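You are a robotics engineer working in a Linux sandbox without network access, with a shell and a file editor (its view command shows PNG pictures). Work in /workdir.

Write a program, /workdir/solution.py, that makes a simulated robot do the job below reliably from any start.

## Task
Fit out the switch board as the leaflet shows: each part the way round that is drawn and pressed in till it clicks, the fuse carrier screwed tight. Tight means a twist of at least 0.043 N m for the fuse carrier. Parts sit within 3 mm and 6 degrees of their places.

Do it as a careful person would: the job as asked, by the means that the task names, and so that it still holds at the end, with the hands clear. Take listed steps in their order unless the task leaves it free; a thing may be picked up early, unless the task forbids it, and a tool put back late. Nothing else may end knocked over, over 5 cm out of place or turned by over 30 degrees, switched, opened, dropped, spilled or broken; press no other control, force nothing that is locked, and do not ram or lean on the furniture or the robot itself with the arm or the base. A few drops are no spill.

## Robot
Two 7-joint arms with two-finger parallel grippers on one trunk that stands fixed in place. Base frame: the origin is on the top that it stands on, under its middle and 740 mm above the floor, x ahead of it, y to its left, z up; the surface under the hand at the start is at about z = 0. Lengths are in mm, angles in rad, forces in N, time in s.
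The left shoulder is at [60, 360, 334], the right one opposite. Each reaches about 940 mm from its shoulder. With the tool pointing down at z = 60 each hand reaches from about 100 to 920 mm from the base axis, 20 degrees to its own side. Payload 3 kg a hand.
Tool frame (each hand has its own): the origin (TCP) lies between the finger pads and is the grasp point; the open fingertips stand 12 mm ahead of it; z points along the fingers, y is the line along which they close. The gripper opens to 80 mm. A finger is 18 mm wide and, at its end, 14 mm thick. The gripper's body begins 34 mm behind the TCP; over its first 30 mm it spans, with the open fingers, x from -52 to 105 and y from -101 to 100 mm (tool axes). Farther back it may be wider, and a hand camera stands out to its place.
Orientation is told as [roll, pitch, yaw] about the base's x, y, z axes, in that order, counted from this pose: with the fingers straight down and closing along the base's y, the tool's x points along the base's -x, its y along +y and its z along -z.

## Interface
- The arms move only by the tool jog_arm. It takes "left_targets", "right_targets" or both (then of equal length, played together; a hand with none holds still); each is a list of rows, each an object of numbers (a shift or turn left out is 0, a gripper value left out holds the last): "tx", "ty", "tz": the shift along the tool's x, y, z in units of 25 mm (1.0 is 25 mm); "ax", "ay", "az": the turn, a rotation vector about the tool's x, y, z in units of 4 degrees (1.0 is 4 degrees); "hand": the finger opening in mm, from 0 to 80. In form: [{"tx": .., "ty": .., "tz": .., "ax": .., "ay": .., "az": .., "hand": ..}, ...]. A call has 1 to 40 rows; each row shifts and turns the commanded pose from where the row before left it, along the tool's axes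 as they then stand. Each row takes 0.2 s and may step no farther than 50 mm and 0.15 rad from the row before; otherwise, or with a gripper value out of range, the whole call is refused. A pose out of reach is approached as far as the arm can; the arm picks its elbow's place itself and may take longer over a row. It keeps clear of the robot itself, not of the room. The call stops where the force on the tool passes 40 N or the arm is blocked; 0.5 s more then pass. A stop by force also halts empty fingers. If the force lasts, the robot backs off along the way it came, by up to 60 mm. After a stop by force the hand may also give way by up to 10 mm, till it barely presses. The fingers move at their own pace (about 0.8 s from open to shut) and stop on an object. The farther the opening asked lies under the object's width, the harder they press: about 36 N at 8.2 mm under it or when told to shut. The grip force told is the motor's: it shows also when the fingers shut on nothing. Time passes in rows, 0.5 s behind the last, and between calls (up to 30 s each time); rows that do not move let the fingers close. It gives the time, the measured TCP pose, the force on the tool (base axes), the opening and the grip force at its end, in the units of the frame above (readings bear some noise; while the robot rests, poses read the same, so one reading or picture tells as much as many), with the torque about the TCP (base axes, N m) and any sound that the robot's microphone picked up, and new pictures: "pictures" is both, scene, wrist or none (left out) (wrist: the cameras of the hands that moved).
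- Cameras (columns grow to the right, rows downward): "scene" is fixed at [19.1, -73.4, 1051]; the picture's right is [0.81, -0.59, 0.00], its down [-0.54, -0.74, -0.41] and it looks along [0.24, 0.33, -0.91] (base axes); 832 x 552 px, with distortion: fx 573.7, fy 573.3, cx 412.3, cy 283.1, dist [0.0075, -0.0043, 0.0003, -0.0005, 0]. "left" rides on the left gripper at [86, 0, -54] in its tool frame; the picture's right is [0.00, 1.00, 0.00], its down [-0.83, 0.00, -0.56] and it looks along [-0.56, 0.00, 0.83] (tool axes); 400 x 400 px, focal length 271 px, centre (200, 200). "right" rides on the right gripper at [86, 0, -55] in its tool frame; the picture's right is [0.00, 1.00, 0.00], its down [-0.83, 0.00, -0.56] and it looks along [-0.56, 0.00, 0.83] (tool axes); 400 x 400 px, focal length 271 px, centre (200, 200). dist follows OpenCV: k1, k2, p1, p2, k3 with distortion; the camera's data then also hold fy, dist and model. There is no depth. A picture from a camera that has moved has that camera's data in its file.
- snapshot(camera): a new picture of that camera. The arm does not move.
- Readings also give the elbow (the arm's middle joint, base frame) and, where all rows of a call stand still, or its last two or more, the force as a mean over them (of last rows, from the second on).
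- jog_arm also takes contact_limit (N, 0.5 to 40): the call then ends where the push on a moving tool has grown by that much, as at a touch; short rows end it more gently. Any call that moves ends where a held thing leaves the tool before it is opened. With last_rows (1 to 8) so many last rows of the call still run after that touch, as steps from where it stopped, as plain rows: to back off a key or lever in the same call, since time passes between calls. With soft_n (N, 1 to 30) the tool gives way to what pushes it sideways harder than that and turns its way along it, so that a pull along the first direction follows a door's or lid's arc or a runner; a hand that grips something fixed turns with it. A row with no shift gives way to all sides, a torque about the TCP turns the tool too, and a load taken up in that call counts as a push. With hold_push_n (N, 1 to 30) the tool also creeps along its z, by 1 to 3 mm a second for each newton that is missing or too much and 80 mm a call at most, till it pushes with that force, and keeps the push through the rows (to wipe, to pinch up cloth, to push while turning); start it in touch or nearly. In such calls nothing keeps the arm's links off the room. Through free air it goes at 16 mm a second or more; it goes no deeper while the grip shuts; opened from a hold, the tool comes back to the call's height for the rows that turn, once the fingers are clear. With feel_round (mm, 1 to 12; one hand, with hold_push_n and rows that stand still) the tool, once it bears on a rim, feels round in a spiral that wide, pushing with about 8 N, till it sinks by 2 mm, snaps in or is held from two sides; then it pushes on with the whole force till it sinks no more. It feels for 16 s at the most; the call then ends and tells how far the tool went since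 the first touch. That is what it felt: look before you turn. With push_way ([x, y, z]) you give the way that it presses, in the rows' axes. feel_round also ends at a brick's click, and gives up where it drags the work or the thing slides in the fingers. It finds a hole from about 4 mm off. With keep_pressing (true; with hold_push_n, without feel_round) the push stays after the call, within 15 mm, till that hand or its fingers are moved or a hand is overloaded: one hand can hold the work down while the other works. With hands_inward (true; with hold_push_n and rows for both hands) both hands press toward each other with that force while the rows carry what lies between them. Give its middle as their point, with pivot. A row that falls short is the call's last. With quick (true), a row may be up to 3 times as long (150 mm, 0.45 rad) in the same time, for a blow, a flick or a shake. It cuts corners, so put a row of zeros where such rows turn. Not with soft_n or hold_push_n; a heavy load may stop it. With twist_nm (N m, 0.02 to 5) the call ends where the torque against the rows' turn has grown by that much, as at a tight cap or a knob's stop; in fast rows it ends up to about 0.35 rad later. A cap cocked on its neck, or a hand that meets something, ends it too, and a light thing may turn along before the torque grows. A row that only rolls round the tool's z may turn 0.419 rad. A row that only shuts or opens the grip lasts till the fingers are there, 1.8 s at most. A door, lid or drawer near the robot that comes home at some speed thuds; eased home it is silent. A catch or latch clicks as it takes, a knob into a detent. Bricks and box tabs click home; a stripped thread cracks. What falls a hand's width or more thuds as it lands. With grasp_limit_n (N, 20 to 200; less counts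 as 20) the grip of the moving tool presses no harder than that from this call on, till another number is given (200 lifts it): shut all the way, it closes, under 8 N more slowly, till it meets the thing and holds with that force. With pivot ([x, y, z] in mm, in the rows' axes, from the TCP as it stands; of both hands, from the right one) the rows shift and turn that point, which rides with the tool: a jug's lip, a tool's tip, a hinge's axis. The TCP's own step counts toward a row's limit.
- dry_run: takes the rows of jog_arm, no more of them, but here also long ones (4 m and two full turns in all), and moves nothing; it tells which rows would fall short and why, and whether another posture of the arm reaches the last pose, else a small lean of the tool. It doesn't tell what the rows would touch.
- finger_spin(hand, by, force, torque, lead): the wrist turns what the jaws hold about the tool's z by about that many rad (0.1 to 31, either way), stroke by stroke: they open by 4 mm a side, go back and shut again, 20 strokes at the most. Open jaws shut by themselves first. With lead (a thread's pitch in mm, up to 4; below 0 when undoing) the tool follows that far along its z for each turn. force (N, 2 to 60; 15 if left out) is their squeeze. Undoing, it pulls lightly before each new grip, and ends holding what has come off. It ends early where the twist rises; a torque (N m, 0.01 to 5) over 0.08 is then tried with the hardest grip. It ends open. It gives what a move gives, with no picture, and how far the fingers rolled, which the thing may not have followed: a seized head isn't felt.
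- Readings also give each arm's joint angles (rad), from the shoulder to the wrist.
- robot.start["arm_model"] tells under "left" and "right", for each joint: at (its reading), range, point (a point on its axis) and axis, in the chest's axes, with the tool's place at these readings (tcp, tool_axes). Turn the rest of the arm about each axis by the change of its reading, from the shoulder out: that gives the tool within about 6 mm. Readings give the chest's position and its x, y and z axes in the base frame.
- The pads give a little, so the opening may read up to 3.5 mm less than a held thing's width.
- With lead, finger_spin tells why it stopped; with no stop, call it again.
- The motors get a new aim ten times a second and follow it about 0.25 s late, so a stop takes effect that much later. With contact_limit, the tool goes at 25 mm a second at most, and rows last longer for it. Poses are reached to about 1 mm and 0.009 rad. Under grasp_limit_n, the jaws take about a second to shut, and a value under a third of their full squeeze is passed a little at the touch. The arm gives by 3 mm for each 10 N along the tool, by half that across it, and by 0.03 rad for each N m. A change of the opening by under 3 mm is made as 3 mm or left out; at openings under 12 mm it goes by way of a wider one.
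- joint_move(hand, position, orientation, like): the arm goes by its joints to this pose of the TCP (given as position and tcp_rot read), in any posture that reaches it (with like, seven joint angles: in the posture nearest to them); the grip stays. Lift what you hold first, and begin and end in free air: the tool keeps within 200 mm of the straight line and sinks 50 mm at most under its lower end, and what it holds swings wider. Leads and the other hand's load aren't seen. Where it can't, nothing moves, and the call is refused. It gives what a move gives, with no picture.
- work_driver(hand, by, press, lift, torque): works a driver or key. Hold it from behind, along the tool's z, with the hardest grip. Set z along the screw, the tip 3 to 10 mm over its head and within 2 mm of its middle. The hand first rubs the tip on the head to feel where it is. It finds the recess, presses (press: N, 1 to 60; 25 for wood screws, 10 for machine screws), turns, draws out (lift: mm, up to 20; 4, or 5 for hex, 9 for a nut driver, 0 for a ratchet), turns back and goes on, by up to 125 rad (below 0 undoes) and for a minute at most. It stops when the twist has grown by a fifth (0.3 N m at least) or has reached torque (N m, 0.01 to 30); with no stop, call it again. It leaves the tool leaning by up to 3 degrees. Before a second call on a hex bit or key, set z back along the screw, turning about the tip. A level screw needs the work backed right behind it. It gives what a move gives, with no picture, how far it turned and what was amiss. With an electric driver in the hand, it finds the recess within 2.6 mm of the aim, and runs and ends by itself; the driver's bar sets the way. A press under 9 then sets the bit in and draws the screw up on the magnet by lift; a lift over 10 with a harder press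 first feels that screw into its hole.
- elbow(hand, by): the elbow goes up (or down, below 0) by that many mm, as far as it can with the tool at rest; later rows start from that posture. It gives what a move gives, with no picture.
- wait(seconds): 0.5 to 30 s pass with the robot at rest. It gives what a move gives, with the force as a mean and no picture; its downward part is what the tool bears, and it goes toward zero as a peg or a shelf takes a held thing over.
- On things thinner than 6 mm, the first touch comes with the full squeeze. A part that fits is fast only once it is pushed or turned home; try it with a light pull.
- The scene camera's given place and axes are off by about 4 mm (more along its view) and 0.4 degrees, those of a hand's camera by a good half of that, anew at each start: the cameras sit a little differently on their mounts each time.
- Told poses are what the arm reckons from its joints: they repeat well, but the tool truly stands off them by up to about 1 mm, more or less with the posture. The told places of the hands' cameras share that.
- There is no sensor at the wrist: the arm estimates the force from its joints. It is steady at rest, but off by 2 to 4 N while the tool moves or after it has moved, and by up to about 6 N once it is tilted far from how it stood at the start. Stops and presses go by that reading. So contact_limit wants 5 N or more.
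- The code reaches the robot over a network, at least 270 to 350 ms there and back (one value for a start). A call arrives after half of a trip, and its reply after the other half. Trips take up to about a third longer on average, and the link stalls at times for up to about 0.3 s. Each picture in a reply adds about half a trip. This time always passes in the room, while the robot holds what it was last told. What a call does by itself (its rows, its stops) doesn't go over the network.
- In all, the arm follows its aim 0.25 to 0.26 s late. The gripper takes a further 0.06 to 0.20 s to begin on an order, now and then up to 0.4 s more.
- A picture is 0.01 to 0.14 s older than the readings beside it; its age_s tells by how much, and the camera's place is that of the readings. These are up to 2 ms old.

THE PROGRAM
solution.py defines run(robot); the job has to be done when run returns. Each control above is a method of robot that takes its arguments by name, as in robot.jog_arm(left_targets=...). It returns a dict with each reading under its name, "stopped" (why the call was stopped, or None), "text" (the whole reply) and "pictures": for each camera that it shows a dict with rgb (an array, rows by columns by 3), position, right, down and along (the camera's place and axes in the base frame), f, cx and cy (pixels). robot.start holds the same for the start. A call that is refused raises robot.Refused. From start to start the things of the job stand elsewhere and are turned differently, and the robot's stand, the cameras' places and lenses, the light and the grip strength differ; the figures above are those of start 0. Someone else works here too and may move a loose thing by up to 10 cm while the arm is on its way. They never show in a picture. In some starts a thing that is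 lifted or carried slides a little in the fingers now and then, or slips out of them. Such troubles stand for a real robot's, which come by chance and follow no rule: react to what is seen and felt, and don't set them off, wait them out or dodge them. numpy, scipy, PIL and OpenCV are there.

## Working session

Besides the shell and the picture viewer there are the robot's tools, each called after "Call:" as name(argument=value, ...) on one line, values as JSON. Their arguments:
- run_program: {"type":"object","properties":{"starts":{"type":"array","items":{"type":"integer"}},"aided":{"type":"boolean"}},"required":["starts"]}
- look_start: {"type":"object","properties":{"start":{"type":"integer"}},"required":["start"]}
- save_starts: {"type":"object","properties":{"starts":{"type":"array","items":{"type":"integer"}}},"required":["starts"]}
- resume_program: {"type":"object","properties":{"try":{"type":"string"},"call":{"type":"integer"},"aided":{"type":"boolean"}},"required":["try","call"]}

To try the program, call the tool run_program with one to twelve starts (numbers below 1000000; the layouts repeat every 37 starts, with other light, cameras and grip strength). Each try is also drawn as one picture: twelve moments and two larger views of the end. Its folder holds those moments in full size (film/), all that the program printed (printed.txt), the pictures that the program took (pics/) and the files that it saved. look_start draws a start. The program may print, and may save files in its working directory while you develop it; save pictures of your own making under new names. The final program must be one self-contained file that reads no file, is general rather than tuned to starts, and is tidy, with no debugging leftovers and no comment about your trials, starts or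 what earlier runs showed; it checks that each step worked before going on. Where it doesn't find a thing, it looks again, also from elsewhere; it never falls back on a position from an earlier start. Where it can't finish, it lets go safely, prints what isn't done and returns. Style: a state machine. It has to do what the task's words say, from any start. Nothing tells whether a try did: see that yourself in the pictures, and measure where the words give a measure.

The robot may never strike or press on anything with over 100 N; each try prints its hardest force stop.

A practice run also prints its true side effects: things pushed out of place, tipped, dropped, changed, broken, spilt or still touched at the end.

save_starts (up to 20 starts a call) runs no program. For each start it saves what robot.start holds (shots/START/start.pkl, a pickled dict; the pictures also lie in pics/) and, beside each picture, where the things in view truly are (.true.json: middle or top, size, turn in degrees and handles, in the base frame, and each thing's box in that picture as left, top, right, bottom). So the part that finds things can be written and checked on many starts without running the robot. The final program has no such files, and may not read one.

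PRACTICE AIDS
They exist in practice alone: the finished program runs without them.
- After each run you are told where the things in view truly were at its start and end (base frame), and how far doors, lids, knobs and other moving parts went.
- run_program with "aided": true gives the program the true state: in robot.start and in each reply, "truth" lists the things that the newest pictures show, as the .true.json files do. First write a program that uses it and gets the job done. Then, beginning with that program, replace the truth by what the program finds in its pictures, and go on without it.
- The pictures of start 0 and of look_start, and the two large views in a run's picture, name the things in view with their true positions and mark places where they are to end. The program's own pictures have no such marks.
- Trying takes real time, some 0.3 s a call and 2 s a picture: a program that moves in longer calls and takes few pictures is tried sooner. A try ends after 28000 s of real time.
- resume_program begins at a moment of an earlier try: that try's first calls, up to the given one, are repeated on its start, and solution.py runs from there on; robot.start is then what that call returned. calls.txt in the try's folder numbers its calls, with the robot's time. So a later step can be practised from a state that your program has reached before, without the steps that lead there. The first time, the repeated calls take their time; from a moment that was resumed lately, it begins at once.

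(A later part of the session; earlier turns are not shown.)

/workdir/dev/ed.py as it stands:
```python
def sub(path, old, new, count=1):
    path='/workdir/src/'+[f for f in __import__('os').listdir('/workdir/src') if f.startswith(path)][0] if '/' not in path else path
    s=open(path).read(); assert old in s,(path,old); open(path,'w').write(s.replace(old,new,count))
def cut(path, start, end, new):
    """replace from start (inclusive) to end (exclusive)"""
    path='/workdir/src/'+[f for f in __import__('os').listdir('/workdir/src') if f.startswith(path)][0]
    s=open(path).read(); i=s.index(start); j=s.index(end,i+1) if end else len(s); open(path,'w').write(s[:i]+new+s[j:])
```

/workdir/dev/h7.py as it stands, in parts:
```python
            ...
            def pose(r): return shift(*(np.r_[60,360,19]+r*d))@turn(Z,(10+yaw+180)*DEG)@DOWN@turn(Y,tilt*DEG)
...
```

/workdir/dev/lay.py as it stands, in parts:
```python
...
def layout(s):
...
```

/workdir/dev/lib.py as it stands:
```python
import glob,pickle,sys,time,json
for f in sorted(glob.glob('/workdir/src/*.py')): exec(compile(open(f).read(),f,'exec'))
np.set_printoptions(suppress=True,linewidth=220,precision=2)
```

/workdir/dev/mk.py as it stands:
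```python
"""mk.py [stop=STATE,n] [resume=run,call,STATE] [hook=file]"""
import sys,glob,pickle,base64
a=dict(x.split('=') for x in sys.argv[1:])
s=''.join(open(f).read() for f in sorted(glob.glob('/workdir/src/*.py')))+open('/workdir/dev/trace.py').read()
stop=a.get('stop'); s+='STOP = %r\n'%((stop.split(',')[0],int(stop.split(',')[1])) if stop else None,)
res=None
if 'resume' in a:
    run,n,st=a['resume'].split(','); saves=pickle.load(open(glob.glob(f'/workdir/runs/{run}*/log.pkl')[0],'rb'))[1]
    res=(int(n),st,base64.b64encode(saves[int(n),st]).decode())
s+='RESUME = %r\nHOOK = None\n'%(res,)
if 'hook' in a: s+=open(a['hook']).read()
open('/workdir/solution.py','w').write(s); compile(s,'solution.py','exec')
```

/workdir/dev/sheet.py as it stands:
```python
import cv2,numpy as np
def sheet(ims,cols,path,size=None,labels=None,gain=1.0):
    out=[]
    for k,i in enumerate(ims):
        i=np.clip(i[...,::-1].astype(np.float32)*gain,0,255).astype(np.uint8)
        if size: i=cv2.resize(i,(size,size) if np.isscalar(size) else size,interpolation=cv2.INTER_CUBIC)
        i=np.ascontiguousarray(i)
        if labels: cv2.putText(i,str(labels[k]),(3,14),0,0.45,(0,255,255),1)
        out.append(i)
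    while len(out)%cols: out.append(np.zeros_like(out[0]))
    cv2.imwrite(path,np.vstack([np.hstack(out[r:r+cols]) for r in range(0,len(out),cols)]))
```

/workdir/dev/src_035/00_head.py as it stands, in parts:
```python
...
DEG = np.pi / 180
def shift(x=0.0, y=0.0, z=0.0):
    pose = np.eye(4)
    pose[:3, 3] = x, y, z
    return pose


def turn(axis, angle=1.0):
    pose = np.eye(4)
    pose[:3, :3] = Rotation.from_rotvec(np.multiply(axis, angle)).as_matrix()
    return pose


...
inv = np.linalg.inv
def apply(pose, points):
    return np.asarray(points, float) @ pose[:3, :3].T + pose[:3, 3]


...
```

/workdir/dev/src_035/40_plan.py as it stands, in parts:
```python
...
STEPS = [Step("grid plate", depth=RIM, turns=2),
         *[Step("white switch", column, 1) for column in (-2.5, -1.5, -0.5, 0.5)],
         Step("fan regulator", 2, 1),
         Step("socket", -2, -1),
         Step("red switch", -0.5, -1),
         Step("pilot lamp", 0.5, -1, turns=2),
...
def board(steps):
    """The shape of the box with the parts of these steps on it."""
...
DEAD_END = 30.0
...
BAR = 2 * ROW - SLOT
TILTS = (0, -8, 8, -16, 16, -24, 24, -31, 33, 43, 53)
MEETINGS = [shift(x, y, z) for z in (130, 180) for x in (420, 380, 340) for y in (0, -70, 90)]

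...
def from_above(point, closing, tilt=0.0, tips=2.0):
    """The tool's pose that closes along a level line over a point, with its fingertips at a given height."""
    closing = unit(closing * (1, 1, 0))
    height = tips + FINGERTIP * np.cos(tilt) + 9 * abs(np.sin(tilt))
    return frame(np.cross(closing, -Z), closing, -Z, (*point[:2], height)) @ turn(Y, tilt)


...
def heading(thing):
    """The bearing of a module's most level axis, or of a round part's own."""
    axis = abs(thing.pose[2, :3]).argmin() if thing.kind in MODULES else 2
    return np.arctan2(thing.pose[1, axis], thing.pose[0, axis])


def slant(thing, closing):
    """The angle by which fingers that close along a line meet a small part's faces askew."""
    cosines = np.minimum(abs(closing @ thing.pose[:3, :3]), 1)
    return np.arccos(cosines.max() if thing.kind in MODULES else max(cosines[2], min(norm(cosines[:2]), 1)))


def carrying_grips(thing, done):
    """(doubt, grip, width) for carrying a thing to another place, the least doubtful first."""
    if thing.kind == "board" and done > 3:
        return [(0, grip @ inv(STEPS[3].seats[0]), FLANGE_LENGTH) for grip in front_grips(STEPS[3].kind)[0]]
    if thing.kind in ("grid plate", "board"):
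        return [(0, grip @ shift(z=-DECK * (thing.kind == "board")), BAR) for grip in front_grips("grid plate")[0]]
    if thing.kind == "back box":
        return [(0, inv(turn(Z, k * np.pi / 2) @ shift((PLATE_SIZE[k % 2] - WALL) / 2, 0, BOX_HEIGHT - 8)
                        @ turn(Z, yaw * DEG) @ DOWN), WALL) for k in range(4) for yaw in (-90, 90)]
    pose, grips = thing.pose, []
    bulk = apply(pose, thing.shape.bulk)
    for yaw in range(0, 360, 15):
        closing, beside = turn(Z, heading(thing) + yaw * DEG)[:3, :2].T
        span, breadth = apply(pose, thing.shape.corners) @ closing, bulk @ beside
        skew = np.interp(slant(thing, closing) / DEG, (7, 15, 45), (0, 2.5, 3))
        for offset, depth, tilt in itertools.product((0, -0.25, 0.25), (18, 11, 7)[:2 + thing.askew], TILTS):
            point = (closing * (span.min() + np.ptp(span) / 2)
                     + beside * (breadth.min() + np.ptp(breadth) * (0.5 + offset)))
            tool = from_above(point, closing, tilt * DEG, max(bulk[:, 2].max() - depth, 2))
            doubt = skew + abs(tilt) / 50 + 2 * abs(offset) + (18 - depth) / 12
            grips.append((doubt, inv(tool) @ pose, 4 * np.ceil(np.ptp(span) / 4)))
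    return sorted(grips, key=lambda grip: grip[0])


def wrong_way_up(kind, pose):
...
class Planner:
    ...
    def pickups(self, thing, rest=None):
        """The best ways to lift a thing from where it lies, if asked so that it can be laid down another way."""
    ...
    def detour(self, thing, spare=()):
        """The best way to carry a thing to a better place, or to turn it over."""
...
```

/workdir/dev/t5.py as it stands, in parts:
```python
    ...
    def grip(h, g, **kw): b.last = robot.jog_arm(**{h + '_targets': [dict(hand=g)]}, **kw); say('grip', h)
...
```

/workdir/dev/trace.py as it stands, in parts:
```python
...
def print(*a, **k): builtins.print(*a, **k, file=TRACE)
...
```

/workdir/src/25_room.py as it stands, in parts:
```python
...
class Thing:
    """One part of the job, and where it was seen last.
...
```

```bash
cd /workdir && cat src/25_room.py
```

```text
# ----------------------------------------------------------------------------
# What lies on the bench
# ----------------------------------------------------------------------------

class Obstacle:
    """A box with rounded edges."""

    def __init__(self, pose, half, rounding=0.0):
        self.pose, self.half, self.rounding = pose, np.asarray(half, float), rounding

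    @classmethod
    def between(cls, low, high, rounding=0.0, pose=np.eye(4)):
        return cls(pose @ shift(*np.add(low, high) / 2), np.subtract(high, low) / 2, rounding)

    def distance(self, points):
        beyond = abs((points - self.pose[:3, 3]) @ self.pose[:3, :3]) - self.half
        return norm(np.maximum(beyond, 0)) + np.minimum(beyond.max(-1), 0) - self.rounding

    def hides(self, points, eye):
        """Whether it stands between the eye and each point."""
        start, half = apply(inv(self.pose), eye), self.half + 0.8 * self.rounding
        rays = (points - eye) @ self.pose[:3, :3] + 1e-9
        near, far = (-start - np.sign(rays) * half) / rays, (-start + np.sign(rays) * half) / rays
        return np.maximum(near.max(-1), 0) < np.minimum(far.min(-1), 1)

    def corners(self):
        return apply(self.pose, np.array(list(itertools.product((-1, 1), repeat=3))) * self.half)


def robot_body(shoulders):
    """The camera mast and the arms' feet, with the berth that the robot gives them."""
    parts = [Obstacle.between((0, 0, -50), (0, 0, 20), 52), Obstacle.between((-80, -25, 85), (70, 25, 106), 2),
             Obstacle.between((-2000, -20, 100), (15, 20, 2000), 14)]
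    for x, y, _ in shoulders:
        parts += [Obstacle.between((x, y, 58), (x, y, 220), 101),
                  Obstacle.between((x - 150, y - 92, -50), (x + 25, y + 92, 22), 4),
                  Obstacle.between((x - 150, y - 70, 0), (x, y + 70, 130), 14)]
    return parts


def leaflet(foot, width=420.0):
    """An A3 sheet that leans back from the middle of its foot."""
    return Obstacle.between((0, -width / 2, -170), (300, width / 2, 0), pose=foot @ turn(Y, -63.5 * DEG))


class Thing:
    """One part of the job, and where it was seen last.

    It is sure once its face has been seen from near by, and askew if it lies or leans on something else.
    """

    def __init__(self, kind, pose):
        self.kind, self.shape, self.pose, self.sure, self.askew = kind, SHAPES[kind], pose, False, False

    @property
    def middle(self):
        return apply(self.pose, self.shape.middle)

    def obstacle(self):
        return Obstacle.between(self.shape.low, self.shape.high, pose=self.pose)

    def pieces(self):
        return [Obstacle.between(points.min(0), points.max(0), pose=self.pose) for points, _ in self.shape.solids]

    def follow(self, views, least):
        """Refines its pose; tells whether the pictures show it there."""
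        guess = self.pose if self.askew else rested(self.shape, self.pose, self.middle)
        slack, backdrop = ((3, 3, 2, 0.04, 0.04, 0.1), None) if self.askew else (ON_BENCH, "table")
        options = {"reaches": (8, 6, 4, 3, 2, 1.5, 1.5), "backdrop": backdrop}
        pose, match = fit(self.shape, guess, views, slack, **options)
        if self.kind in BIG_PARTS[1:] and match < 0.68:
            slots_off = [guess, *[pose @ shift(k * PITCH) for k in (-2, -1, 1, 2)]]
            pose, match = best_fit(self.shape, slots_off, views, slack, **options)
        if self.kind in SMALL_PARTS and not self.askew:
            _, match, pose = max(examine(lookalikes(self.kind), pose, views).values(), key=lambda found: found.match)
            pose = nearest([pose @ spin for spin in spins(4)], guess)
        if match > least:
            self.pose = pose
        return match > least


Finding = collections.namedtuple("Finding", "score match pose")
ON_BENCH, ANYHOW = (6, 6, 0.3, 0.002, 0.002, 0.2), (6, 6, 6, 0.2, 0.2, 0.2)
BIG_PARTS = ["back box", "grid plate", "board"]
MODULES = ["white switch"] * 4 + ["fan regulator", "socket", "red switch", "pilot lamp", "fuse holder", "charging port"]
SMALL_PARTS = MODULES + ["fuse carrier", "knob", "fuse stand"]
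LOOKALIKES = [("white switch", "pilot lamp"), ("socket", "fan regulator"), ("red switch",), ("charging port",),
              ("fuse holder",), ("knob",), ("fuse carrier",), ("fuse stand",)]
MODULE_RESTS = [np.eye(4), turn(Y, -86 * DEG), turn(X, 83 * DEG), turn(X, np.pi)]
WAYS_ROUND = {"socket": 4, "fan regulator": 4, "white switch": 2, "red switch": 2, "fuse holder": 2}
RESTS = {"knob": [np.eye(4), turn(Y, -np.pi / 2)], "fuse carrier": [turn(Y, -np.pi / 2), turn(X, np.pi)],
         "fuse stand": [np.eye(4)]}


def lookalikes(kind):
    return next((group for group in LOOKALIKES if kind in group), ())


def rested(shape, rotation, place):
    """The pose of a shape, turned so, that lies on the bench with its middle over a place."""
    x, y, _ = apply(rotation, shape.middle)
    return shift(place[0] - x, place[1] - y, -apply(rotation, shape.corners)[:, 2].min()) @ rotation


def spins(count):
    return [turn(Z, 2 * np.pi * k / count) for k in range(count)]


def nearest(poses, other):
    """The pose that is turned most like another."""
    return min(poses, key=lambda pose: norm(twist(pose, other)[3:]))


def tell_apart(kinds, pose, views, surround=0.0):
    """For each of some parts with one outline: (score, quality, pose) of the way round that fits best."""
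    guesses = [(kind, pose @ spin) for kind in kinds for spin in spins(WAYS_ROUND.get(kind, 1))]
    scores, areas = rate_guesses([(SHAPES[kind], pose) for kind, pose in guesses], views, 0.6, surround)
    return {guesses[i][0]: (scores[i, 0], scores[i, 0] / areas[i], guesses[i][1]) for i in np.argsort(scores[:, 0])}


def face_match(shape, pose, view):
    """How well the markings on a module's face match a picture, whatever shadows lie on it: from -1 to 1."""
    x, y = np.meshgrid(np.arange(shape.low[0] + 2, shape.high[0] - 2, 0.5), np.arange(-20.5, 20.6, 0.5))
    points, eye = np.stack([x, y, np.full_like(x, FLANGE)], -1), apply(inv(pose), view.eye)
    paints = shape.cast(eye, points.reshape(-1, 3) - eye)[1]
    drawn = np.reshape([PAINTS[paint][0] for paint in paints], points.shape)
    shown, seen = view.tints_at(apply(pose, points))
    details = [gaussian_filter(tint, (1, 1, 0)) - gaussian_filter(tint, (12, 12, 0)) for tint in (drawn, shown)]
    drawn, shown = (unit((detail[seen] * (0.5, 1, 1)).ravel()) for detail in details)
    return drawn @ shown


def bore_down(pose, views):
    """The knob's pose, turned end for end if need be so that its black bore lies in its underside."""
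    rings = np.array([disc(diameter, 0, 0)[:16] for diameter in (3, 17)])
    vote, flipped = 0.0, pose @ shift(z=15) @ turn(X, np.pi)
    for view, (side, underside) in itertools.product(views, ((1, pose), (-1, flipped))):
        tint, seen = view.tints_at(apply(underside, rings))
        facing = max(-underside[:3, 2] @ unit(view.eye - underside[:3, 3]) - 0.2, 0)
        vote += side * seen.all() * facing * (np.diff(np.median(tint[..., 0], 1))[0] - 0.25) / gap(view.camera, pose)
    return pose if vote >= 0 else rested(SHAPES["knob"], flipped, apply(pose, 7.5 * Z))


def along_fuse(pose, views):
    """The carrier's pose, turned about its cap if need be to where the pictures show the fuse's thin grey streak."""
    cap, votes = shift(*apply(pose, 7.5 * Z)), np.zeros(72)
    poses = np.array([cap @ spin @ inv(cap) @ pose for spin in spins(len(votes))])
    fuses = np.array([apply(each, np.outer(np.arange(-19.5, -3, 1.5), Z)) for each in poses])
    for view in views:
        beside = 6 * unit(np.cross(poses[:, None, :3, 2], fuses - view.eye))
        tint, seen = (np.array(lines) for lines in zip(*[view.tints_at(fuses + k * beside) for k in (0, -1, 1)]))
        grey = tint[..., 2] - tint[..., 1]
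        votes += (np.clip(grey[0] - np.maximum(grey[1:].max(0), -0.1) - 0.04, 0, 0.25) * seen.all(0)).sum(1)
    return poses[votes.argmax()] if votes.max() > 1.5 * votes[0] + 0.2 else pose


def examine(kinds, guess, views, surround=0.0):
    """For each of some parts with one outline: how its paints and its edges match, and its pose."""
    findings = {}
    guess = along_fuse(guess, views) if "fuse carrier" in kinds else guess
    for kind, (score, quality, pose) in tell_apart(kinds, guess, views, surround).items():
        shape = SHAPES[kind]
        pose = rested(shape, pose, apply(pose, shape.middle))
        pose, support = fit(shape, pose, views, ON_BENCH, reaches=(4, 3, 2, 1.5, 1.5))
        findings[kind] = Finding(score * (1 + support), min(1.25 * support, (support + quality) / 2),
                                 bore_down(pose, views) if kind == "knob" else pose)
    return findings


def identify(place, views, span=15.0):
    """What may lie near a place: the best finding for each kind of part."""
    steps = np.arange(-span - 16, span + 17, 2.0)
    patch = np.stack(np.broadcast_arrays(place[0] + steps, place[1] + steps[:, None], 12.0), -1)
    seen = [view.tints_at(patch) for view in views]
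    area = {paint: 4 * max(((likeness(tint, paint) > np.maximum(likeness(tint, "table"), 0.3)) & clear).sum()
                           for tint, clear in seen) for paint in PAINTS}
    guesses = []
    for group in LOOKALIKES:
        shape = SHAPES[group[0]]
        if all(area[paint] > least for paint, least in shape.telltales.items()):
            for rest in RESTS.get(group[0], MODULE_RESTS):
                yaws = np.arange(0, 180 if abs(rest[2, 2]) > 0.9 else 360, 15) * DEG
                guesses += [(group, rested(shape, turn(Z, yaw) @ rest, place)) for yaw in yaws]
    if not guesses:
        return {}
    steps = np.arange(-span, span + 1, 2.0)
    offsets = np.array([(x, y, 0) for x in steps for y in steps])
    scores, areas = rate_guesses([(SHAPES[group[0]], pose) for group, pose in guesses], views, 1.8, 0.6, offsets)
    best, results = scores.max(1) * (scores.max(1) > np.maximum(0.7 * scores.max(), 0.15 * areas)), {}
    for _ in range(4):
        i = best.argmax()
        if best[i] <= 0:
            break
        group, pose = guesses[i]
        for k, (kinds, other) in enumerate(guesses):
            if kinds == group and np.allclose(other[2], pose[2]):
                best[k] *= 0.9 if norm(twist(other, pose)[3:]) > 0.6 else 0
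        pose = shift(*offsets[scores[i].argmax()]) @ pose
        pose, _ = fit(SHAPES[group[0]], pose, views, ON_BENCH, reaches=(4, 3, 2))
        for kind, found in examine(group, pose, views, 0.6).items():
            if found.score > results.get(kind, (0,))[0]:
                results[kind] = found
    return results


def identify_askew(kind, place, views):
    """The best finding for a part that lies anyhow near a place."""
    shape, ranks = SHAPES[kind], np.arange(100)
    rotations = [turn(Z, 2.4 * k) @ turn(Y, np.arccos(1 - (k + 0.5) / 50)) @ turn(Z, spin * DEG)
                 for k in ranks for spin in (range(0, 180, 20) if kind in MODULES else [0])]
    guesses = [(shape, shift(*place) @ rotation @ shift(*-shape.middle)) for rotation in rotations]
    offsets = np.array(list(itertools.product(np.arange(-12, 13, 3.0), repeat=3)))
    scores, _ = rate_guesses(guesses, views, 2.0, 0.4, offsets)
    fits = [fit(shape, shift(*offsets[scores[i].argmax()]) @ guesses[i][1], views, ANYHOW, backdrop=None)
            for i in np.argsort(-scores.max(1))[:16]]
    scores, areas = rate_guesses([(shape, pose) for pose, _ in fits], views, 0.8, 0.4)
    return max((Finding(score * support, (support + score / area) / 2, pose)
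                for (pose, support), score, area in zip(fits, scores[:, 0], areas)), key=lambda found: found.score)


def best_of(results):
    return max(results, key=lambda kind: results[kind][0])


class Chart:
    """Pictures laid flat on a level plane over the bench."""

    CELL = 3.0
    XS, YS = np.arange(-30, 720, CELL), np.arange(-500, 960, CELL)

    def __init__(self, views, height, screens=()):
        self.points = np.stack(np.broadcast_arrays(self.XS[:, None], self.YS, height), -1)
        self.tints, self.seen = (np.array(layers) for layers in zip(*[view.tints_at(self.points) for view in views]))
        for view, seen in zip(views, self.seen):
            behind = view.eye + (self.points - view.eye) * view.eye[2] / (view.eye[2] - height)
            for screen in screens:
                seen[seen] = ~screen.hides(behind[seen], view.eye)
        self.known = self.seen.any(0)

    def like(self, paint):
        values = np.zeros(self.seen.shape, np.float32)
        values[self.seen] = likeness(self.tints[self.seen], paint)
        return values

    def mean(self, values):
        return np.float32((values * self.seen).sum(0) / np.maximum(self.seen.sum(0), 1))

    def values_at(self, values, points):
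        return sample(np.float32(values), (points[..., 1::-1] - (self.YS[0], self.XS[0])) / self.CELL)

    def bare(self):
        """Where any picture shows the bench."""
        table = self.like("table")
        shares = table / np.maximum(np.maximum(table, self.like("tan")), 0.4)
        return np.max([cv2.GaussianBlur(share, (0, 0), 0.8) for share in shares], 0) > 0.6

    def search(self, values, pattern, radius, yaws):
        """The best match of a turned pattern at each cell, from -1 to 1, and its turn."""
        steps = np.arange(-int(radius / self.CELL), int(radius / self.CELL) + 1) * self.CELL
        x, y = np.meshgrid(steps, steps, indexing="ij")
        scores = []
        for yaw in yaws:
            weights = np.float32(pattern(x * np.cos(yaw) + y * np.sin(yaw), y * np.cos(yaw) - x * np.sin(yaw)))
            weights /= 2 * np.where(weights > 0, weights[weights > 0].sum(), -weights[weights < 0].sum())
            scores.append(cv2.filter2D(np.float32(values), -1, weights, borderType=cv2.BORDER_CONSTANT))
        return np.max(scores, 0), yaws[np.argmax(scores, 0)]

    def peaks(self, scores, least, apart):
        """Cells of the best scores, best first."""
        scores = scores.copy()
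        while scores.max() > least:
            cell = np.unravel_index(scores.argmax(), scores.shape)
            yield cell
            scores[norm(self.points - self.points[cell]) < apart] = least


def beyond_plate(u, v):
    return np.maximum(abs(u) - PLATE_SIZE[0] / 2, abs(v) - PLATE_SIZE[1] / 2)


def locate(shape, chart, values, pattern, views, height, tilts=(np.eye(4),), slack=ON_BENCH):
    """The pose of the box, the plate or the board among the likely places in a chart, or None."""
    scores, yaws = chart.search(values, pattern, 135, np.arange(0, 180, 3) * DEG)
    found = []
    for cell in itertools.islice(chart.peaks(scores, 0.1, 15), 4):
        guess = shift(*chart.points[cell][:2], height) @ turn(Z, yaws[cell])
        near = [view for view in views if view.shows(apply(guess, shape.corners)).mean() > 0.2]
        if near:
            found += [fit(shape, guess @ tilt @ half, near, slack) for tilt in tilts for half in spins(2)]
    pose, support = max(found, key=lambda result: result[1], default=(None, 0))
< truncated lines 291-304 >
... return locate(SHAPES["back box"], chart, (2.0 * shaded - 1) * chart.known, rim, views, 0)


def find_plate(shape, views, height, **options):
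    """Finds the plate, loose or fitted, by its grey face at this height."""
    chart, top = Chart(views, height), DECK * (shape is not SHAPES["grid plate"])

    def face(u, v):
        beyond = beyond_plate(u, v)
        slots = (abs(abs(v) - ROW) < BODY_LENGTH / 2) & (abs(u) < 3 * PITCH)
        return np.where(beyond < 0, ~slots, -1.0 * (beyond < 10))

    grey = (chart.tints[..., 0] > -0.1) & (chart.tints[..., 1] - chart.tints[..., 2] < -0.28)
    pose = locate(shape, chart, chart.mean(2.0 * grey - 1), face, views, height - top, **options)
    return None if pose is None else arrow_way(raised(pose, top), views) @ shift(z=-top)


def find_loose_plate(views):
    """Finds the plate on the bench, or else lying or leaning on the box."""
    shape, thick = SHAPES["grid plate"], PLATE_THICK + RIM
    tilts = [turn(X, a * DEG) @ turn(Y, b * DEG) for a in (-14, 0, 14) for b in (-14, 0, 14)]
    searches = itertools.chain([find_plate(shape, views, thick)], (
        find_plate(shape, views, thick + lift, tilts=tilts, slack=ANYHOW) for lift in (BOX_HEIGHT, 30, 12)))
    return next((pose for pose in searches if pose is not None), None)


def arrow_way(pose, views):
    """The plate's pose, turned if need be so that its y runs the way of the arrow: the head is the wider end."""
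    x, y = np.meshgrid(np.arange(-10, 10.1, 0.5), np.arange(-8, 8.1, 0.5))
    points = np.stack([x, y, np.full_like(x, PRINT / 2)], -1)
    arrow = 1.0 * (SHAPES["grid plate"].colour_at(points.reshape(-1, 3)) == "red").reshape(x.shape)
    vote = 0.0
    for view in views:
        tint, seen = view.tints_at(apply(pose, points))
        vote += seen.all() * (tint[..., 1] * (arrow - arrow[::-1])).sum() / gap(view.camera, pose) ** 3
    return pose if vote >= 0 else pose @ turn(Z, np.pi)


class Room:
    """What stands where, and how far the board is fitted out."""

    def __init__(self, shoulders, camera):
        self.body = robot_body(shoulders)
        self.walls = [Obstacle.between((725, -2000, 0), (2000, 2000, 2000)), Obstacle(shift(*camera), (0, 0, 0), 90),
                      Obstacle.between((-2000, -2000, 0), (2000, -610, 2000)),
                      Obstacle.between((-2000, -2000, 0), (-350, 2000, 2000))]
        self.leaflets = [leaflet(shift(440), 3000)]
        self.neighbour = Obstacle.between((0, -600, 0), (725, 2000, 115))
        self.edge = self.base = None
        self.things, self.clutter, self.bumps, self.fallen = [], [], [], set()
        self.done = 0

    @property
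    def steps(self):
        """The leaflet's steps that are still to do."""
        return STEPS[self.done:]

    def furniture(self):
        return self.body + self.walls + self.leaflets + [self.neighbour] + self.clutter

    def obstacles(self, ignore=()):
        """All that is in the way; piece by piece if a thing that lies on something else is to be taken."""
        finely = any(thing.askew for thing in ignore)
        return self.furniture() + [box for thing in self.things if thing not in ignore
                                   for box in (thing.pieces() if finely else [thing.obstacle()])]

    def chart_furniture(self, views):
        """Finds the leaflets and the edge to the neighbouring bench."""
        chart = Chart(views, 0.0, self.body + [thing.obstacle() for thing in self.things])
        bare = chart.bare()
        shares = bare.sum(0) / np.maximum(chart.known.sum(0), 1)
        ends = chart.YS[(shares < 0.12) & (chart.known.sum(0) > 60) & (chart.YS > 300)]
        self.edge = edge = ends[0] if len(ends) else chart.YS[-1]
        self.neighbour = Obstacle.between((0, edge + 46, 0), (725, 2000, 115))
        self.leaflets = [leaflet(shift(430, edge + 1100), 2000)]

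        def foot(u, v):
            before, beside = (u < 0) & (u > -15), (u > 0) & (u < 70) & (abs(v) < 240)
            return np.where(abs(v) < 210, ((u > 0) & (u < 50)) - 1.0 * before, -0.7 * beside)

        chart.known[:, chart.YS > edge - 10] = False
        scores, yaws = chart.search(chart.known * (1 - 2.0 * bare), foot, 240, np.arange(-8, 8.1, 1) * DEG)
        seen = cv2.blur(np.float32(chart.known), (int(420 / chart.CELL), 3), borderType=cv2.BORDER_CONSTANT)
        scores *= (abs(chart.points[..., 0] - 500) < 110) * (chart.points[..., 1] < edge) / np.maximum(seen, 0.3) ** 0.5
        offsets = np.arange(-450, 451, chart.CELL)
        band = np.stack(np.broadcast_arrays(np.arange(8, 40, chart.CELL)[:, None], offsets, 0.0), -1)
        for cell in chart.peaks(scores, 0.36, 400):
            line = shift(*chart.points[cell]) @ turn(Z, yaws[cell])
            covered = chart.values_at(chart.known * (1 - 4.0 * bare), apply(line, band)).mean(0)
            fits = np.convolve(covered, np.ones(int(420 / chart.CELL)), "same") - abs(offsets) / 200
            self.leaflets.append(leaflet(line @ shift(y=offsets[fits.argmax()])))

    def screens(self):
        """What may hide a small part from a camera."""
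        return self.body + self.leaflets + [thing.obstacle() for thing in self.things if thing.kind in BIG_PARTS]

    def in_sight(self, place, views, count):
        """The nearest of the pictures that show a place and its surroundings."""
        ring = place + 22 * np.array([X, -X, Y, -Y, 0.5 * Z])
        ranked = []
        for view in views:
            free = view.shows(ring) & ~np.any([screen.hides(ring, view.eye) for screen in self.screens()], 0)
            if free[-1] and free.sum() >= 3:
                ranked.append((norm(view.eye - place) + 150 * (~free).sum(), view))
        return [view for _, view in sorted(ranked, key=lambda pair: pair[0])[:count]]

    def past_screens(self, view, thing):
        """A picture without the big things that hide some of a small one."""
        corners = thing.obstacle().corners()
        return view.behind(*[other.obstacle().corners() for other in self.things if other.kind in BIG_PARTS
                             and other is not thing and other.obstacle().hides(corners, view.eye).sum() > 1
                             and thing.kind in SMALL_PARTS])

    def read_face(self, thing, view):
        """Settles a module's kind and way round by its face; a lookalike that bore that name takes the other."""
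        wanted = [step.kind for step in self.steps]
        readings = [(face_match(SHAPES[kind], thing.pose @ spin, view), kind, thing.pose @ spin)
                    for kind in lookalikes(thing.kind) if kind in wanted and kind in MODULES
                    for spin in spins(WAYS_ROUND.get(kind, 1))]
        match, kind, pose = max(readings, key=lambda reading: reading[0], default=(0, None, None))
        if match > 0.5:
            twins = [other for other in self.things if other.kind == kind != thing.kind]
            if len(twins) >= wanted.count(kind):
                other = min(twins, key=lambda twin: twin.sure)
                other.kind, other.shape, other.sure = thing.kind, thing.shape, False
            thing.kind, thing.shape, thing.pose, thing.sure = kind, SHAPES[kind], pose, True

    def plausible(self, results):
        """Those findings that match well enough and lie in nothing else."""
        return {kind: found for kind, found in results.items() if found.match > 0.4 and all(
            screen.distance(Thing(kind, found.pose).middle) + screen.rounding / 4 > 3 for screen in self.screens())}

    def near(self, place):
        """The things that may have been moved from, or to, a place; all of them if none is given."""
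        return [thing for thing in self.things if place is None or thing.obstacle().distance(place) < 120]

    def find_big_parts(self, views, held, place=None):
        """Follows the box and the plate, or the board that they make, and looks for them afresh where that fails."""
        joined = self.base is not None and self.base.kind == "board"
        for kind in ["board"] if joined else BIG_PARTS[:2]:
            thing = next((thing for thing in self.things + held if thing.kind == kind), None)
            if thing is not None:
                good = [view for view in views if view.shows(apply(thing.pose, thing.shape.corners)).mean() > 0.5]
                if thing not in self.near(place) or not good or thing.follow(good, 0.5):
                    continue
            if kind == "back box":
                pose = find_box(views)
            else:
                pose = find_plate(self.base.shape, views, DECK) if joined else find_loose_plate(views)
            if pose is None:
                continue
            if thing is None:
                thing = self.base if joined else Thing(kind, pose)
                self.things.append(thing)
            thing.pose = nearest([pose @ spin for spin in spins(2)], thing.pose) if self.done > 1 else pose
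            thing.askew = abs(pose - rested(thing.shape, pose, thing.middle)).max() > 4 or pose[2, 2] < 0.999
            self.base = self.base if kind == "grid plate" else thing

    def find_small_parts(self, views, held, place=None):
        """Drops the parts that are gone from their places and looks for all that are missing."""
        for thing in self.near(place):
            good = [view for view in self.in_sight(thing.middle, views, 3) if norm(view.eye - thing.middle) < 400]
            if thing.kind in SMALL_PARTS and good and not thing.follow(good, 0.33):
                doubted = place is not None and norm((thing.middle - place)[:2]) < 30
                if doubted or any(view.shows_bench(thing.middle) for view in good):
                    self.things.remove(thing)
        others = self.chart_parts(views, self.missing(held), place)
        for kind in self.fallen & set(self.missing(held)):
            self.find_fallen(kind, views)
        return others

    def missing(self, held):
        known = collections.Counter(each.kind for each in self.things + held + STEPS[:self.done])
        return list((collections.Counter(SMALL_PARTS) - known).elements())

    def find_fallen(self, kind, views):
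        """Looks for a part in any pose on or beside the other things, where its paints show unexplained."""
        views = [view.against(self.things, self.furniture()) for view in views]
        spans = (20, 670), (-480, self.edge), (6, 96)
        points = np.stack(np.meshgrid(*[np.arange(*span, 4.0) for span in spans]), -1)
        flat, votes = points.reshape(len(points), -1, 3), np.zeros(points.shape[:3], np.float32)
        for view in views:
            alike = np.max([likeness(view.tints(), paint) for paint in SHAPES[kind].telltales], 0)
            strange, pixels = np.float32(alike > view.explained + 0.1), view.project(flat)
            seen = (sample(view.open, pixels) > 0.99) & (sample(view.depth, pixels) > norm(flat - view.eye))
            votes += (seen * (sample(strange, pixels) - 0.35)).reshape(votes.shape)
        votes = gaussian_filter(votes, 1.5)
        points, votes = points[votes > 0.2], votes[votes > 0.2]
        votes *= np.min([thing.obstacle().distance(points) for thing in self.things], 0) < 22
        for box in self.furniture() + [thing.obstacle() for thing in self.things if thing.kind in SMALL_PARTS]:
            votes[box.distance(points) < 4] = 0
        findings = []
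        while len(findings) < 5 and votes.any():
            place = points[votes.argmax()]
            votes[norm(points - place) < 22] = 0
            near = [view for view in views if view.shows(place[None])[0]
                    and sample(view.depth, view.project(place[None, None]))[0, 0] > norm(place - view.eye)]
            if len(near) > 1:
                findings.append(identify_askew(kind, place, sorted(near, key=lambda view: norm(place - view.eye))[:3]))
        findings = [found for found in findings if found.match > 0.4 and self.has_space(Thing(kind, found.pose))]
        found = max(findings, key=lambda found: found.score, default=None)
        if found:
            self.things.append(Thing(kind, found.pose))
            self.things[-1].askew = True

    def has_space(self, thing):
        """Whether a thing would stick neither in the bench nor in another."""
        spokes = apply(thing.pose, thing.shape.bulk) - thing.middle
        core = thing.middle + np.vstack([share * spokes for share in (0, 0.4, 0.75)])
        return core[:, 2].min() > 0 and all((other.shape.colour_at(apply(inv(other.pose), core)) == "table").all()
                                            for other in self.things)

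    def chart_parts(self, views, kinds, place=None):
        """Adds those of the wanted small parts that the pictures show; gives the boxes round all else."""
        chart = Chart(views, 10.0, self.screens())
        x, y = chart.points[..., 0], chart.points[..., 1]
        taken = chart.known & ~chart.bare() & (y < self.edge - 5) & (x > 20) & (x < 670)
        for thing in self.things:
            taken &= thing.obstacle().distance(chart.points) > 8
        blobs = cv2.GaussianBlur(np.float32(taken), (0, 0), 2.5) - 0.6 * cv2.GaussianBlur(np.float32(taken), (0, 0), 9)
        blobs *= (y > -420) & (place is None or norm(chart.points - place) < 260)
        sightings = []
        for cell in chart.peaks(blobs, 0.12, 34):
            near = self.in_sight(chart.points[cell], views, 3)
            results = self.plausible(identify(chart.points[cell], near)) if near else {}
            if results:
                kind = best_of(results)
                sightings.append((results[kind].score, Thing(kind, results[kind].pose).middle, results))
        places, distinct = [thing.middle for thing in self.things], []
        for _, middle, results in sorted(sightings, key=lambda sighting: -sighting[0]):
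            if all(norm(middle - other) > 28 for other in places):
                places.append(middle)
                distinct.append(results)
        values = np.array([[results[kind].score * results[kind].match ** 2 if kind in results else 0 for kind in kinds]
                           for results in distinct]).reshape(len(distinct), len(kinds))
        for i, j in zip(*linear_sum_assignment(values, maximize=True)):
            if values[i, j] > 0:
                self.things.append(Thing(kinds[j], distinct[i][kinds[j]].pose))
                taken &= self.things[-1].obstacle().distance(chart.points) > 12
                self.clutter = [box for box in self.clutter if box.distance(self.things[-1].middle) > 0
                                or box.half.max() > 40 or kinds[j] in self.fallen]
        count, labels = cv2.connectedComponents(cv2.morphologyEx(np.uint8(taken), cv2.MORPH_OPEN, np.ones((3, 3))))
        boxes = [cv2.minAreaRect(np.float32(chart.points[labels == label][:, :2])) for label in range(1, count)]
        return [Obstacle(shift(*middle) @ turn(Z, angle * DEG), (*np.add(size, 4) / 2, 22))
                for middle, size, angle in boxes]
```

```bash
cd /workdir && python3 - <<'E'
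exec(open('dev/ed.py').read())
cut('40','    pose, grips = thing.pose, []\n','    return sorted(grips, key=lambda grip: grip[0])','''    pose, grips = thing.pose, []
    bulk, corners = apply(pose, thing.shape.bulk), apply(pose, thing.shape.corners)
    usual = list(itertools.product((0, -0.25, 0.25), (18, 11, 7)[:2 + thing.askew], TILTS, [0]))
    last_resorts = list(itertools.product((-0.33, 0.33), [7], STEEPEST, [DEAD_END]))
    for yaw in range(0, 360, 5):
        closing, beside = turn(Z, heading(thing) + yaw * DEG)[:3, :2].T
        span, breadth = corners @ closing, bulk @ beside
        skew = np.interp(slant(thing, closing) / DEG, (7, 15, 45), (0, 2.5, 3))
        for offset, depth, tilt, doubt in last_resorts if yaw % 15 else usual + last_resorts:
            point = (closing * (span.min() + np.ptp(span) / 2)
                     + beside * (breadth.min() + np.ptp(breadth) * (0.5 + offset)))
            tool = from_above(point, closing, tilt * DEG, max(bulk[:, 2].max() - depth, 2))
            doubt += skew + abs(tilt) / 50 + 2 * abs(offset) + (18 - depth) / 12
            grips.append((doubt, inv(tool) @ pose, 4 * np.ceil(np.ptp(span) / 4)))
''')
sub('40','TILTS = (0, -8, 8, -16, 16, -24, 24, -31, 33, 43, 53)\n','TILTS, STEEPEST = (0, -8, 8, -16, 16, -24, 24, -31, 33, 43, 53), (-38, 58)\n')
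E
cat > dev/t58.py <<'E'
exec(open('dev/lay.py').read())
job=layout(25); room=job.room; P=job.planner
stand=next(t for t in room.things if t.kind=='fuse stand'); sp=stand.pose.copy()
room.done=12; room.base.kind='board'; room.base.shape=board(STEPS[:12]); 
rng=np.random.default_rng(1)
print(room.base.middle)
for k in range(10):
    d=rng.normal(0,1.0,4)
    knob=Thing('knob',shift(170+d[0],379+d[1],0)@turn(Z,rng.uniform(0,6))@turn(X,1e-4)); stand.pose=shift(d[2],d[3])@sp
    room.things=[room.base,stand,knob]
    t0=time.time(); w=P.detour(knob)
    if w:
        T=knob.pose@inv(w.grip)
        print(d.round(1),'%.1f'%w.cost,w.hand.name,T[:3,2].round(2),T[:3,3].round(),w.goal[:3,3].round(),'%.1fs'%(time.time()-t0))
    else: print(d.round(1),'none',len(P.pickups(knob)))
E
python3 dev/t58.py; head -30 dev/data.py
```

```text
[378.   133.    42.25]
[ 0.3  0.8  0.3 -1.3] 35.7 right [-0.59  0.19 -0.79] [179. 377.  23.] [ 380. -100.    0.] 2.4s
[ 0.4 -0.5  0.6  0.4] 35.6 right [-0.59  0.16 -0.79] [179. 376.  23.] [ 380. -100.    0.] 2.3s
[ 0.   0.5 -0.7 -0.2] 35.7 right [-0.59  0.17 -0.79] [179. 377.  23.] [ 380. -100.    0.] 2.3s
[ 0.6  0.  -0.3 -0.8] 35.8 right [-0.58  0.21 -0.79] [179. 376.  23.] [ 380. -100.    0.] 2.0s
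[ 0.  -0.3  1.3  1. ] 35.9 right [-0.6   0.15 -0.79] [179. 376.  23.] [ 380. -100.    0.] 1.9s
[-1.9 -0.2 -0.4  0.2] 36.3 right [-0.59  0.18 -0.79] [177. 376.  23.] [ 380. -100.    0.] 1.9s
[-0.1  2.1 -1.1 -0.4] 35.9 right [-0.58  0.2  -0.79] [178. 378.  23.] [ 370. -100.    0.] 2.2s
[ 0.6  0.7 -0.5 -1.6] 35.6 right [-0.58  0.2  -0.79] [179. 377.  23.] [ 380. -100.    0.] 2.4s
[ 0.1 -1.2 -0.7 -0.1] 35.7 right [-0.59  0.17 -0.79] [179. 375.  23.] [ 380. -100.    0.] 2.4s
[-0.1  0.1  0.  -0.5] 35.8 right [-0.58  0.19 -0.79] [178. 376.  23.] [ 380. -100.    0.] 2.3s
import pickle,sys; sys.path.insert(0,'dev')
from sheet import *
exec(open('dev/lib.py').read())
exec(open('dev/trace.py').read().split('import builtins')[0])
NM={'socket module':'socket','regulator knob':'knob','wooden back box':'back box'}
def true_pose(t):
    n=NM.get(t['name'],t['name']); sh=SHAPES[n]
    return n,shift(*t['centre'])@turn(Z,t['yaw']*DEG)@turn(Y,-t['tilt']*DEG)@shift(*-sh.middle)
def truths(r): return [true_pose(t) for t in r['truth'] if NM.get(t['name'],t['name']) in SHAPES]
np.set_printoptions(precision=2,suppress=True,linewidth=220)
Thing.askew=False; Job.place=None; Job.looked=False
class H:
    def __init__(s,name): s.name=name; s.mount=np.eye(4); s.bench=np.array([4.4,.25,-.28])
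class Run:
    """Views and saved job states of a traced run."""
    def __init__(s,name):
        s.dir=glob.glob(f'runs/{name}*')[0]; looks,s.saves=pickle.load(open(s.dir+'/log.pkl','rb')); s.looks={r['n']:r for r in looks}
        last=s.job(max(s.saves)[0]); s.hands={h.name:h for h in last.hands}
    def job(s,n,state=None):
        j=loads(s.saves[max(k for k in s.saves if k[0]<=n and state in (None,k[1]))]); j.room.__dict__.setdefault('fallen',set()); j.room.__dict__.setdefault('bumps',[]); return j
    def view(s,n):
        r=s.looks[n]; h=H(r['hand']); h.pose,h.opening=r['pose'],r['opening']; h.mount,h.bench=s.hands[h.name].mount,s.hands[h.name].bench
        f=sorted(glob.glob(f"{s.dir}/pics/*t.png"),key=lambda f:int(f.split('/')[-1].split('_')[0]))[-len(s.looks):][sorted(s.looks).index(n)]; pic=json.load(open(f[:-3]+'json')); pic['rgb']=cv2.imread(f)[...,::-1]
        v=View(h,pic).behind_fingers(); v.raw=pic['rgb']; v.rec=r; return v
def overlay(sh,T,v,size=320,reach=2,backdrop='table',pad=10):
    P,d,w,_=find_edges(sh,T,v,reach,backdrop); px=v.project(P); a=np.clip(v.project(apply(T,sh.corners)),0,400)
    m=(a.min(0)+a.max(0))/2; s=size/(np.ptp(a,axis=0).max()+pad); A=np.array([[s,0,size/2-m[0]*s],[0,s,size/2-m[1]*s]])
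    im=cv2.warpAffine(np.uint8(255*(np.clip(v.image,0,255)/255)**.7),A,(size,size),flags=cv2.INTER_CUBIC)
    for q,dd,ww in zip(px@A[:,:2].T+A[:,2],d,w): cv2.circle(im,tuple(int(round(a)) for a in q),1,(0,255,255) if abs(dd)<.8 and ww>.1 else (255,0,255),-1)
    return im
```

```bash
cd /workdir && nproc && python3 dev/mk.py && (for s in "0 1 2 3 4 5 6 7" "8 9 10 11 12 13 14 15" "16 17 18 19 20 21 22 23" "24 25 26 27 28 29 30"; do OMP_NUM_THREADS=1 OPENBLAS_NUM_THREADS=1 timeout 560 python3 dev/plan1.py $s > /tmp/p1_${s%% *}.txt 2>&1 & done; wait); cat /tmp/p1_0.txt /tmp/p1_8.txt /tmp/p1_16.txt /tmp/p1_24.txt | cut -c1-330
```

```text
2
0 Pcarr(233,427) 4.8 plat(419,453) 2.8 regu(458,170) 1.7 swit(108,-40) 3.1 lamp(94,231) 3.6 48s
1 sock(339,51) 2.0 swit(480,-49) 1.5 port(112,27) 2.6 carr(219,250) 2.1 36s
2 swit(175,232) 2.7 swit(77,59) 3.1 regu(491,65) 1.7 sock(421,-59) 1.4 swit(269,-15) 2.4 carr(255,285) 2.0 38s
3 swit(209,83) 1.8 regu(411,-42) 1.9 sock(492,-25) 1.4 swit(307,-36) 1.9 port(501,215) 1.9 carr(280,253) 2.0 knob(192,341) 2.6 42s
4 Pswit(179,281) 3.7 PBbox(345,261) 1.8>510,-170 swit(451,-24) 1.5 swit(405,-112) 3.1 hold(179,343) 3.4 knob(169,473) 3.3 116s
5 Pbox(357,441) 1.4>330,-70 swit(458,255) 1.5 swit(299,109) 1.6 swit(152,77) 1.9 sock(571,83) 2.6 swit(198,297) 3.2 port(206,363) 2.6 knob(204,463) 3.2 114s
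6 Pbox(413,530) 1.4>330,-100 regu(202,272) 2.0 swit(261,420) 2.5 hold(166,567) 2.8 port(199,496) 3.6 carr(156,692) 2.1 65s
7 swit(480,-246) 2.2 swit(164,-272) 3.4 swit(85,92) 3.2 sock(443,57) 4.2 swit(101,-12) 3.3 carr(305,223) 1.8 knob(168,59) 2.6 26s
8 sock(494,156) 1.6 swit(129,-34) 2.6 hold(284,-41) 2.5 33s
9 Pbox(415,456) 2.0>310,-100 swit(232,373) 2.5 swit(187,432) 4.1 sock(285,305) 1.5 port(113,234) 2.9 112s
10 Pswit(489,-21) 2.8 swit(363,-30) 1.5 swit(262,57) 1.6 carr(200,254) 2.0 43s
11 Pswit(117,-29) 3.4 Pcarr(85,37) 3.8 regu(474,-287) 1.6 swit(455,84) 2.0 hold(67,-189) 2.7 knob(65,208) 3.0 48s
12 Pcarr(474,154) 3.3 swit(245,-56) 1.5 swit(371,-294) 1.6 swit(183,94) 3.5 lamp(126,-12) 2.2 port(112,154) 2.1 47s
13 plat(423,430) 2.7 swit(172,253) 2.2 swit(100,-6) 2.6 regu(486,229) 1.6 sock(86,150) 2.5 hold(487,152) 1.9 carr(206,139) 1.8 knob(141,512) 4.5 46s
14 swit(448,-217) 1.7 swit(439,78) 1.8 swit(221,-76) 1.8 swit(305,-64) 2.4 regu(448,-84) 1.6 carr(224,193) 2.1 52s
15 Pbox(240,342) 1.9>350,-20 swit(137,80) 2.2 swit(285,97) 2.5 swit(415,84) 2.4 68s
16 Pswit(229,317) 3.8 plat(449,548) 1.6 swit(201,235) 2.2 swit(61,100) 3.8 hold(505,256) 2.2 knob(233,470) 3.0 64s
17 plat(422,544) 4.0 swit(115,50) 3.1 sock(493,303) 1.7 swit(483,130) 2.3 port(195,189) 2.1 carr(210,288) 4.2 36s
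18 Pbox(354,451) 1.4>370,-20 swit(466,309) 1.5 swit(396,177) 1.6 regu(515,79) 1.6 swit(219,246) 1.7 lamp(250,82) 1.9 108s
19 Pbox(358,430) 1.4>330,-90 swit(158,255) 2.4 hold(179,417) 4.0 88s
20 Pswit(484,120) 2.6 swit(230,291) 2.7 regu(603,-175) 1.9 swit(218,67) 2.5 hold(70,64) 3.3 carr(493,190) 3.6 knob(184,388) 3.5 53s
21 swit(365,12) 1.4 swit(263,-20) 1.9 port(245,255) 2.5 31s
22 plat(365,428) 4.4 swit(519,-104) 2.1 swit(199,-218) 2.8 22s
23 swit(331,-51) 3.3 swit(110,32) 3.0 hold(226,132) 2.0 25s
24 swit(210,209) 2.3 carr(492,160) 3.1 30s
25 swit(513,79) 3.5 lamp(141,31) 2.6 port(326,-21) 2.4 carr(180,286) 3.4 31s
26 swit(251,146) 1.7 swit(328,-43) 1.9 lamp(156,-241) 2.3 35s
27 Pbox(358,330) 1.5>450,-160 swit(317,-25) 1.5 swit(472,51) 1.5 swit(227,298) 2.0 carr(220,570) 3.7 105s
28 swit(329,5) 2.8 swit(133,30) 2.7 regu(485,95) 4.4 swit(215,25) 2.3 knob(214,330) 2.4 43s
29 swit(134,4) 2.4 regu(493,119) 1.6 lamp(239,-56) 2.0 carr(481,45) 1.8 knob(209,63) 2.4 40s
30 Pbox(394,415) 1.4>370,-120 swit(228,453) 3.3 regu(216,350) 2.7 97s
```

Call:
run_program(starts=[25,62], aided=true)

```text
start 25: the program ran to its end; ended at 1375 s after 674 calls; force stops 0; side effects: none; picture: runs/041_start25/film.png
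truly, at the start (base frame, mm): wooden back box middle [378.0, 133.0, 25.0], turned -83.0 degrees; grid plate middle [440.0, 379.0, 8.0], turned -87.0 degrees; white switch middle [389.0, -179.0, 11.0], turned 99.0 degrees; white switch middle [265.0, -70.0, 11.0], turned -169.0 degrees; white switch middle [144.0, -167.0, 11.0], turned -86.0 degrees; white switch middle [190.0, 155.0, 11.0], turned -159.0 degrees; fan regulator middle [491.0, -86.0, 22.0], turned 172.0 degrees; socket module middle [518.0, -236.0, 16.0], turned 131.0 degrees; red switch middle [513.0, 79.0, 11.0], turned -176.0 degrees; pilot lamp middle [141.0, 31.0, 11.0], turned -140.0 degrees; fuse holder middle [308.0, -139.0, 11.0], turned -92.0 degrees; charging port middle [326.0, -21.0, 11.0], turned 167.0 degrees; fuse carrier middle [180.0, 286.0, 8.0], turned 136.0 degrees; leaflet middle [645.0, 124.0, 133.0], turned -90.0 degrees; drive middle [382.0, 595.0, 58.0], turned -180.0 degrees; fuse stand middle [263.0, 385.0, 12.0], turned -90.0 degrees
truly, at the end (base frame, mm): wooden back box middle [379.0, 134.0, 25.0], turned -83.0 degrees; grid plate middle [379.0, 134.0, 50.0], turned -83.0 degrees; white switch middle [409.0, 197.0, 55.0], turned -83.0 degrees; white switch middle [418.0, 127.0, 54.0], turned -83.0 degrees; white switch middle [415.0, 150.0, 54.0], turned -82.0 degrees; white switch middle [412.0, 173.0, 55.0], turned -83.0 degrees; fan regulator middle [422.0, 92.0, 58.0], turned -83.0 degrees; socket module middle [337.0, 176.0, 52.0], turned -83.0 degrees; red switch middle [341.0, 141.0, 55.0], turned -83.0 degrees; pilot lamp middle [344.0, 118.0, 54.0], turned 97.0 degrees; fuse holder middle [347.0, 94.0, 53.0], turned -83.0 degrees; charging port middle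 [350.0, 71.0, 53.0], turned -83.0 degrees; fuse carrier middle [347.0, 94.0, 67.0], turned -119.0 degrees; regulator knob middle [422.0, 92.0, 77.0], turned 139.0 degrees; network card middle [329.0, 694.0, 36.0], turned 180.0 degrees; drive middle [382.0, 595.0, 58.0], turned -180.0 degrees
END #673 1375s fitted 13 cpu 88

start 62: the program ran to its end; ended at 1516 s after 732 calls; force stops 0; side effects: none; picture: runs/041_start62/film.png
truly, at the start (base frame, mm): wooden back box middle [378.0, 133.0, 25.0], turned -83.0 degrees; grid plate middle [440.0, 379.0, 8.0], turned -87.0 degrees; white switch middle [389.0, -179.0, 11.0], turned 99.0 degrees; white switch middle [265.0, -70.0, 11.0], turned -169.0 degrees; white switch middle [144.0, -167.0, 11.0], turned -86.0 degrees; white switch middle [190.0, 155.0, 11.0], turned -159.0 degrees; fan regulator middle [491.0, -86.0, 22.0], turned 172.0 degrees; socket module middle [518.0, -236.0, 16.0], turned 131.0 degrees; red switch middle [513.0, 79.0, 11.0], turned -176.0 degrees; pilot lamp middle [141.0, 31.0, 11.0], turned -140.0 degrees; fuse holder middle [308.0, -139.0, 11.0], turned -92.0 degrees; charging port middle [326.0, -21.0, 11.0], turned 167.0 degrees; fuse carrier middle [180.0, 286.0, 8.0], turned 136.0 degrees; regulator knob middle [170.0, 379.0, 8.0], turned 28.0 degrees; leaflet middle [645.0, 124.0, 133.0], turned -90.0 degrees; drive middle [382.0, 595.0, 58.0], turned -180.0 degrees
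truly, at the end (base frame, mm): wooden back box middle [379.0, 133.0, 25.0], turned -84.0 degrees; grid plate middle [379.0, 133.0, 50.0], turned -84.0 degrees; white switch middle [409.0, 195.0, 55.0], turned -84.0 degrees; white switch middle [412.0, 172.0, 55.0], turned -84.0 degrees; white switch middle [414.0, 149.0, 55.0], turned -84.0 degrees; white switch middle [417.0, 125.0, 55.0], turned -83.0 degrees; fan regulator middle [421.0, 90.0, 58.0], turned -84.0 degrees; socket module middle [337.0, 176.0, 52.0], turned -84.0 degrees; red switch middle [341.0, 141.0, 55.0], turned -83.0 degrees; pilot lamp middle [343.0, 117.0, 54.0], turned 96.0 degrees; fuse holder middle [346.0, 94.0, 52.0], turned -84.0 degrees; charging port middle [349.0, 71.0, 53.0], turned -83.0 degrees; fuse carrier middle [346.0, 94.0, 66.0], turned 149.0 degrees; regulator knob middle [421.0, 90.0, 77.0], turned -42.0 degrees; network card middle [329.0, 694.0, 36.0], turned 180.0 degrees; drive middle [382.0, 595.0, 58.0], turned -180.0 degrees
END #729 1516s fitted 13 cpu 170
```

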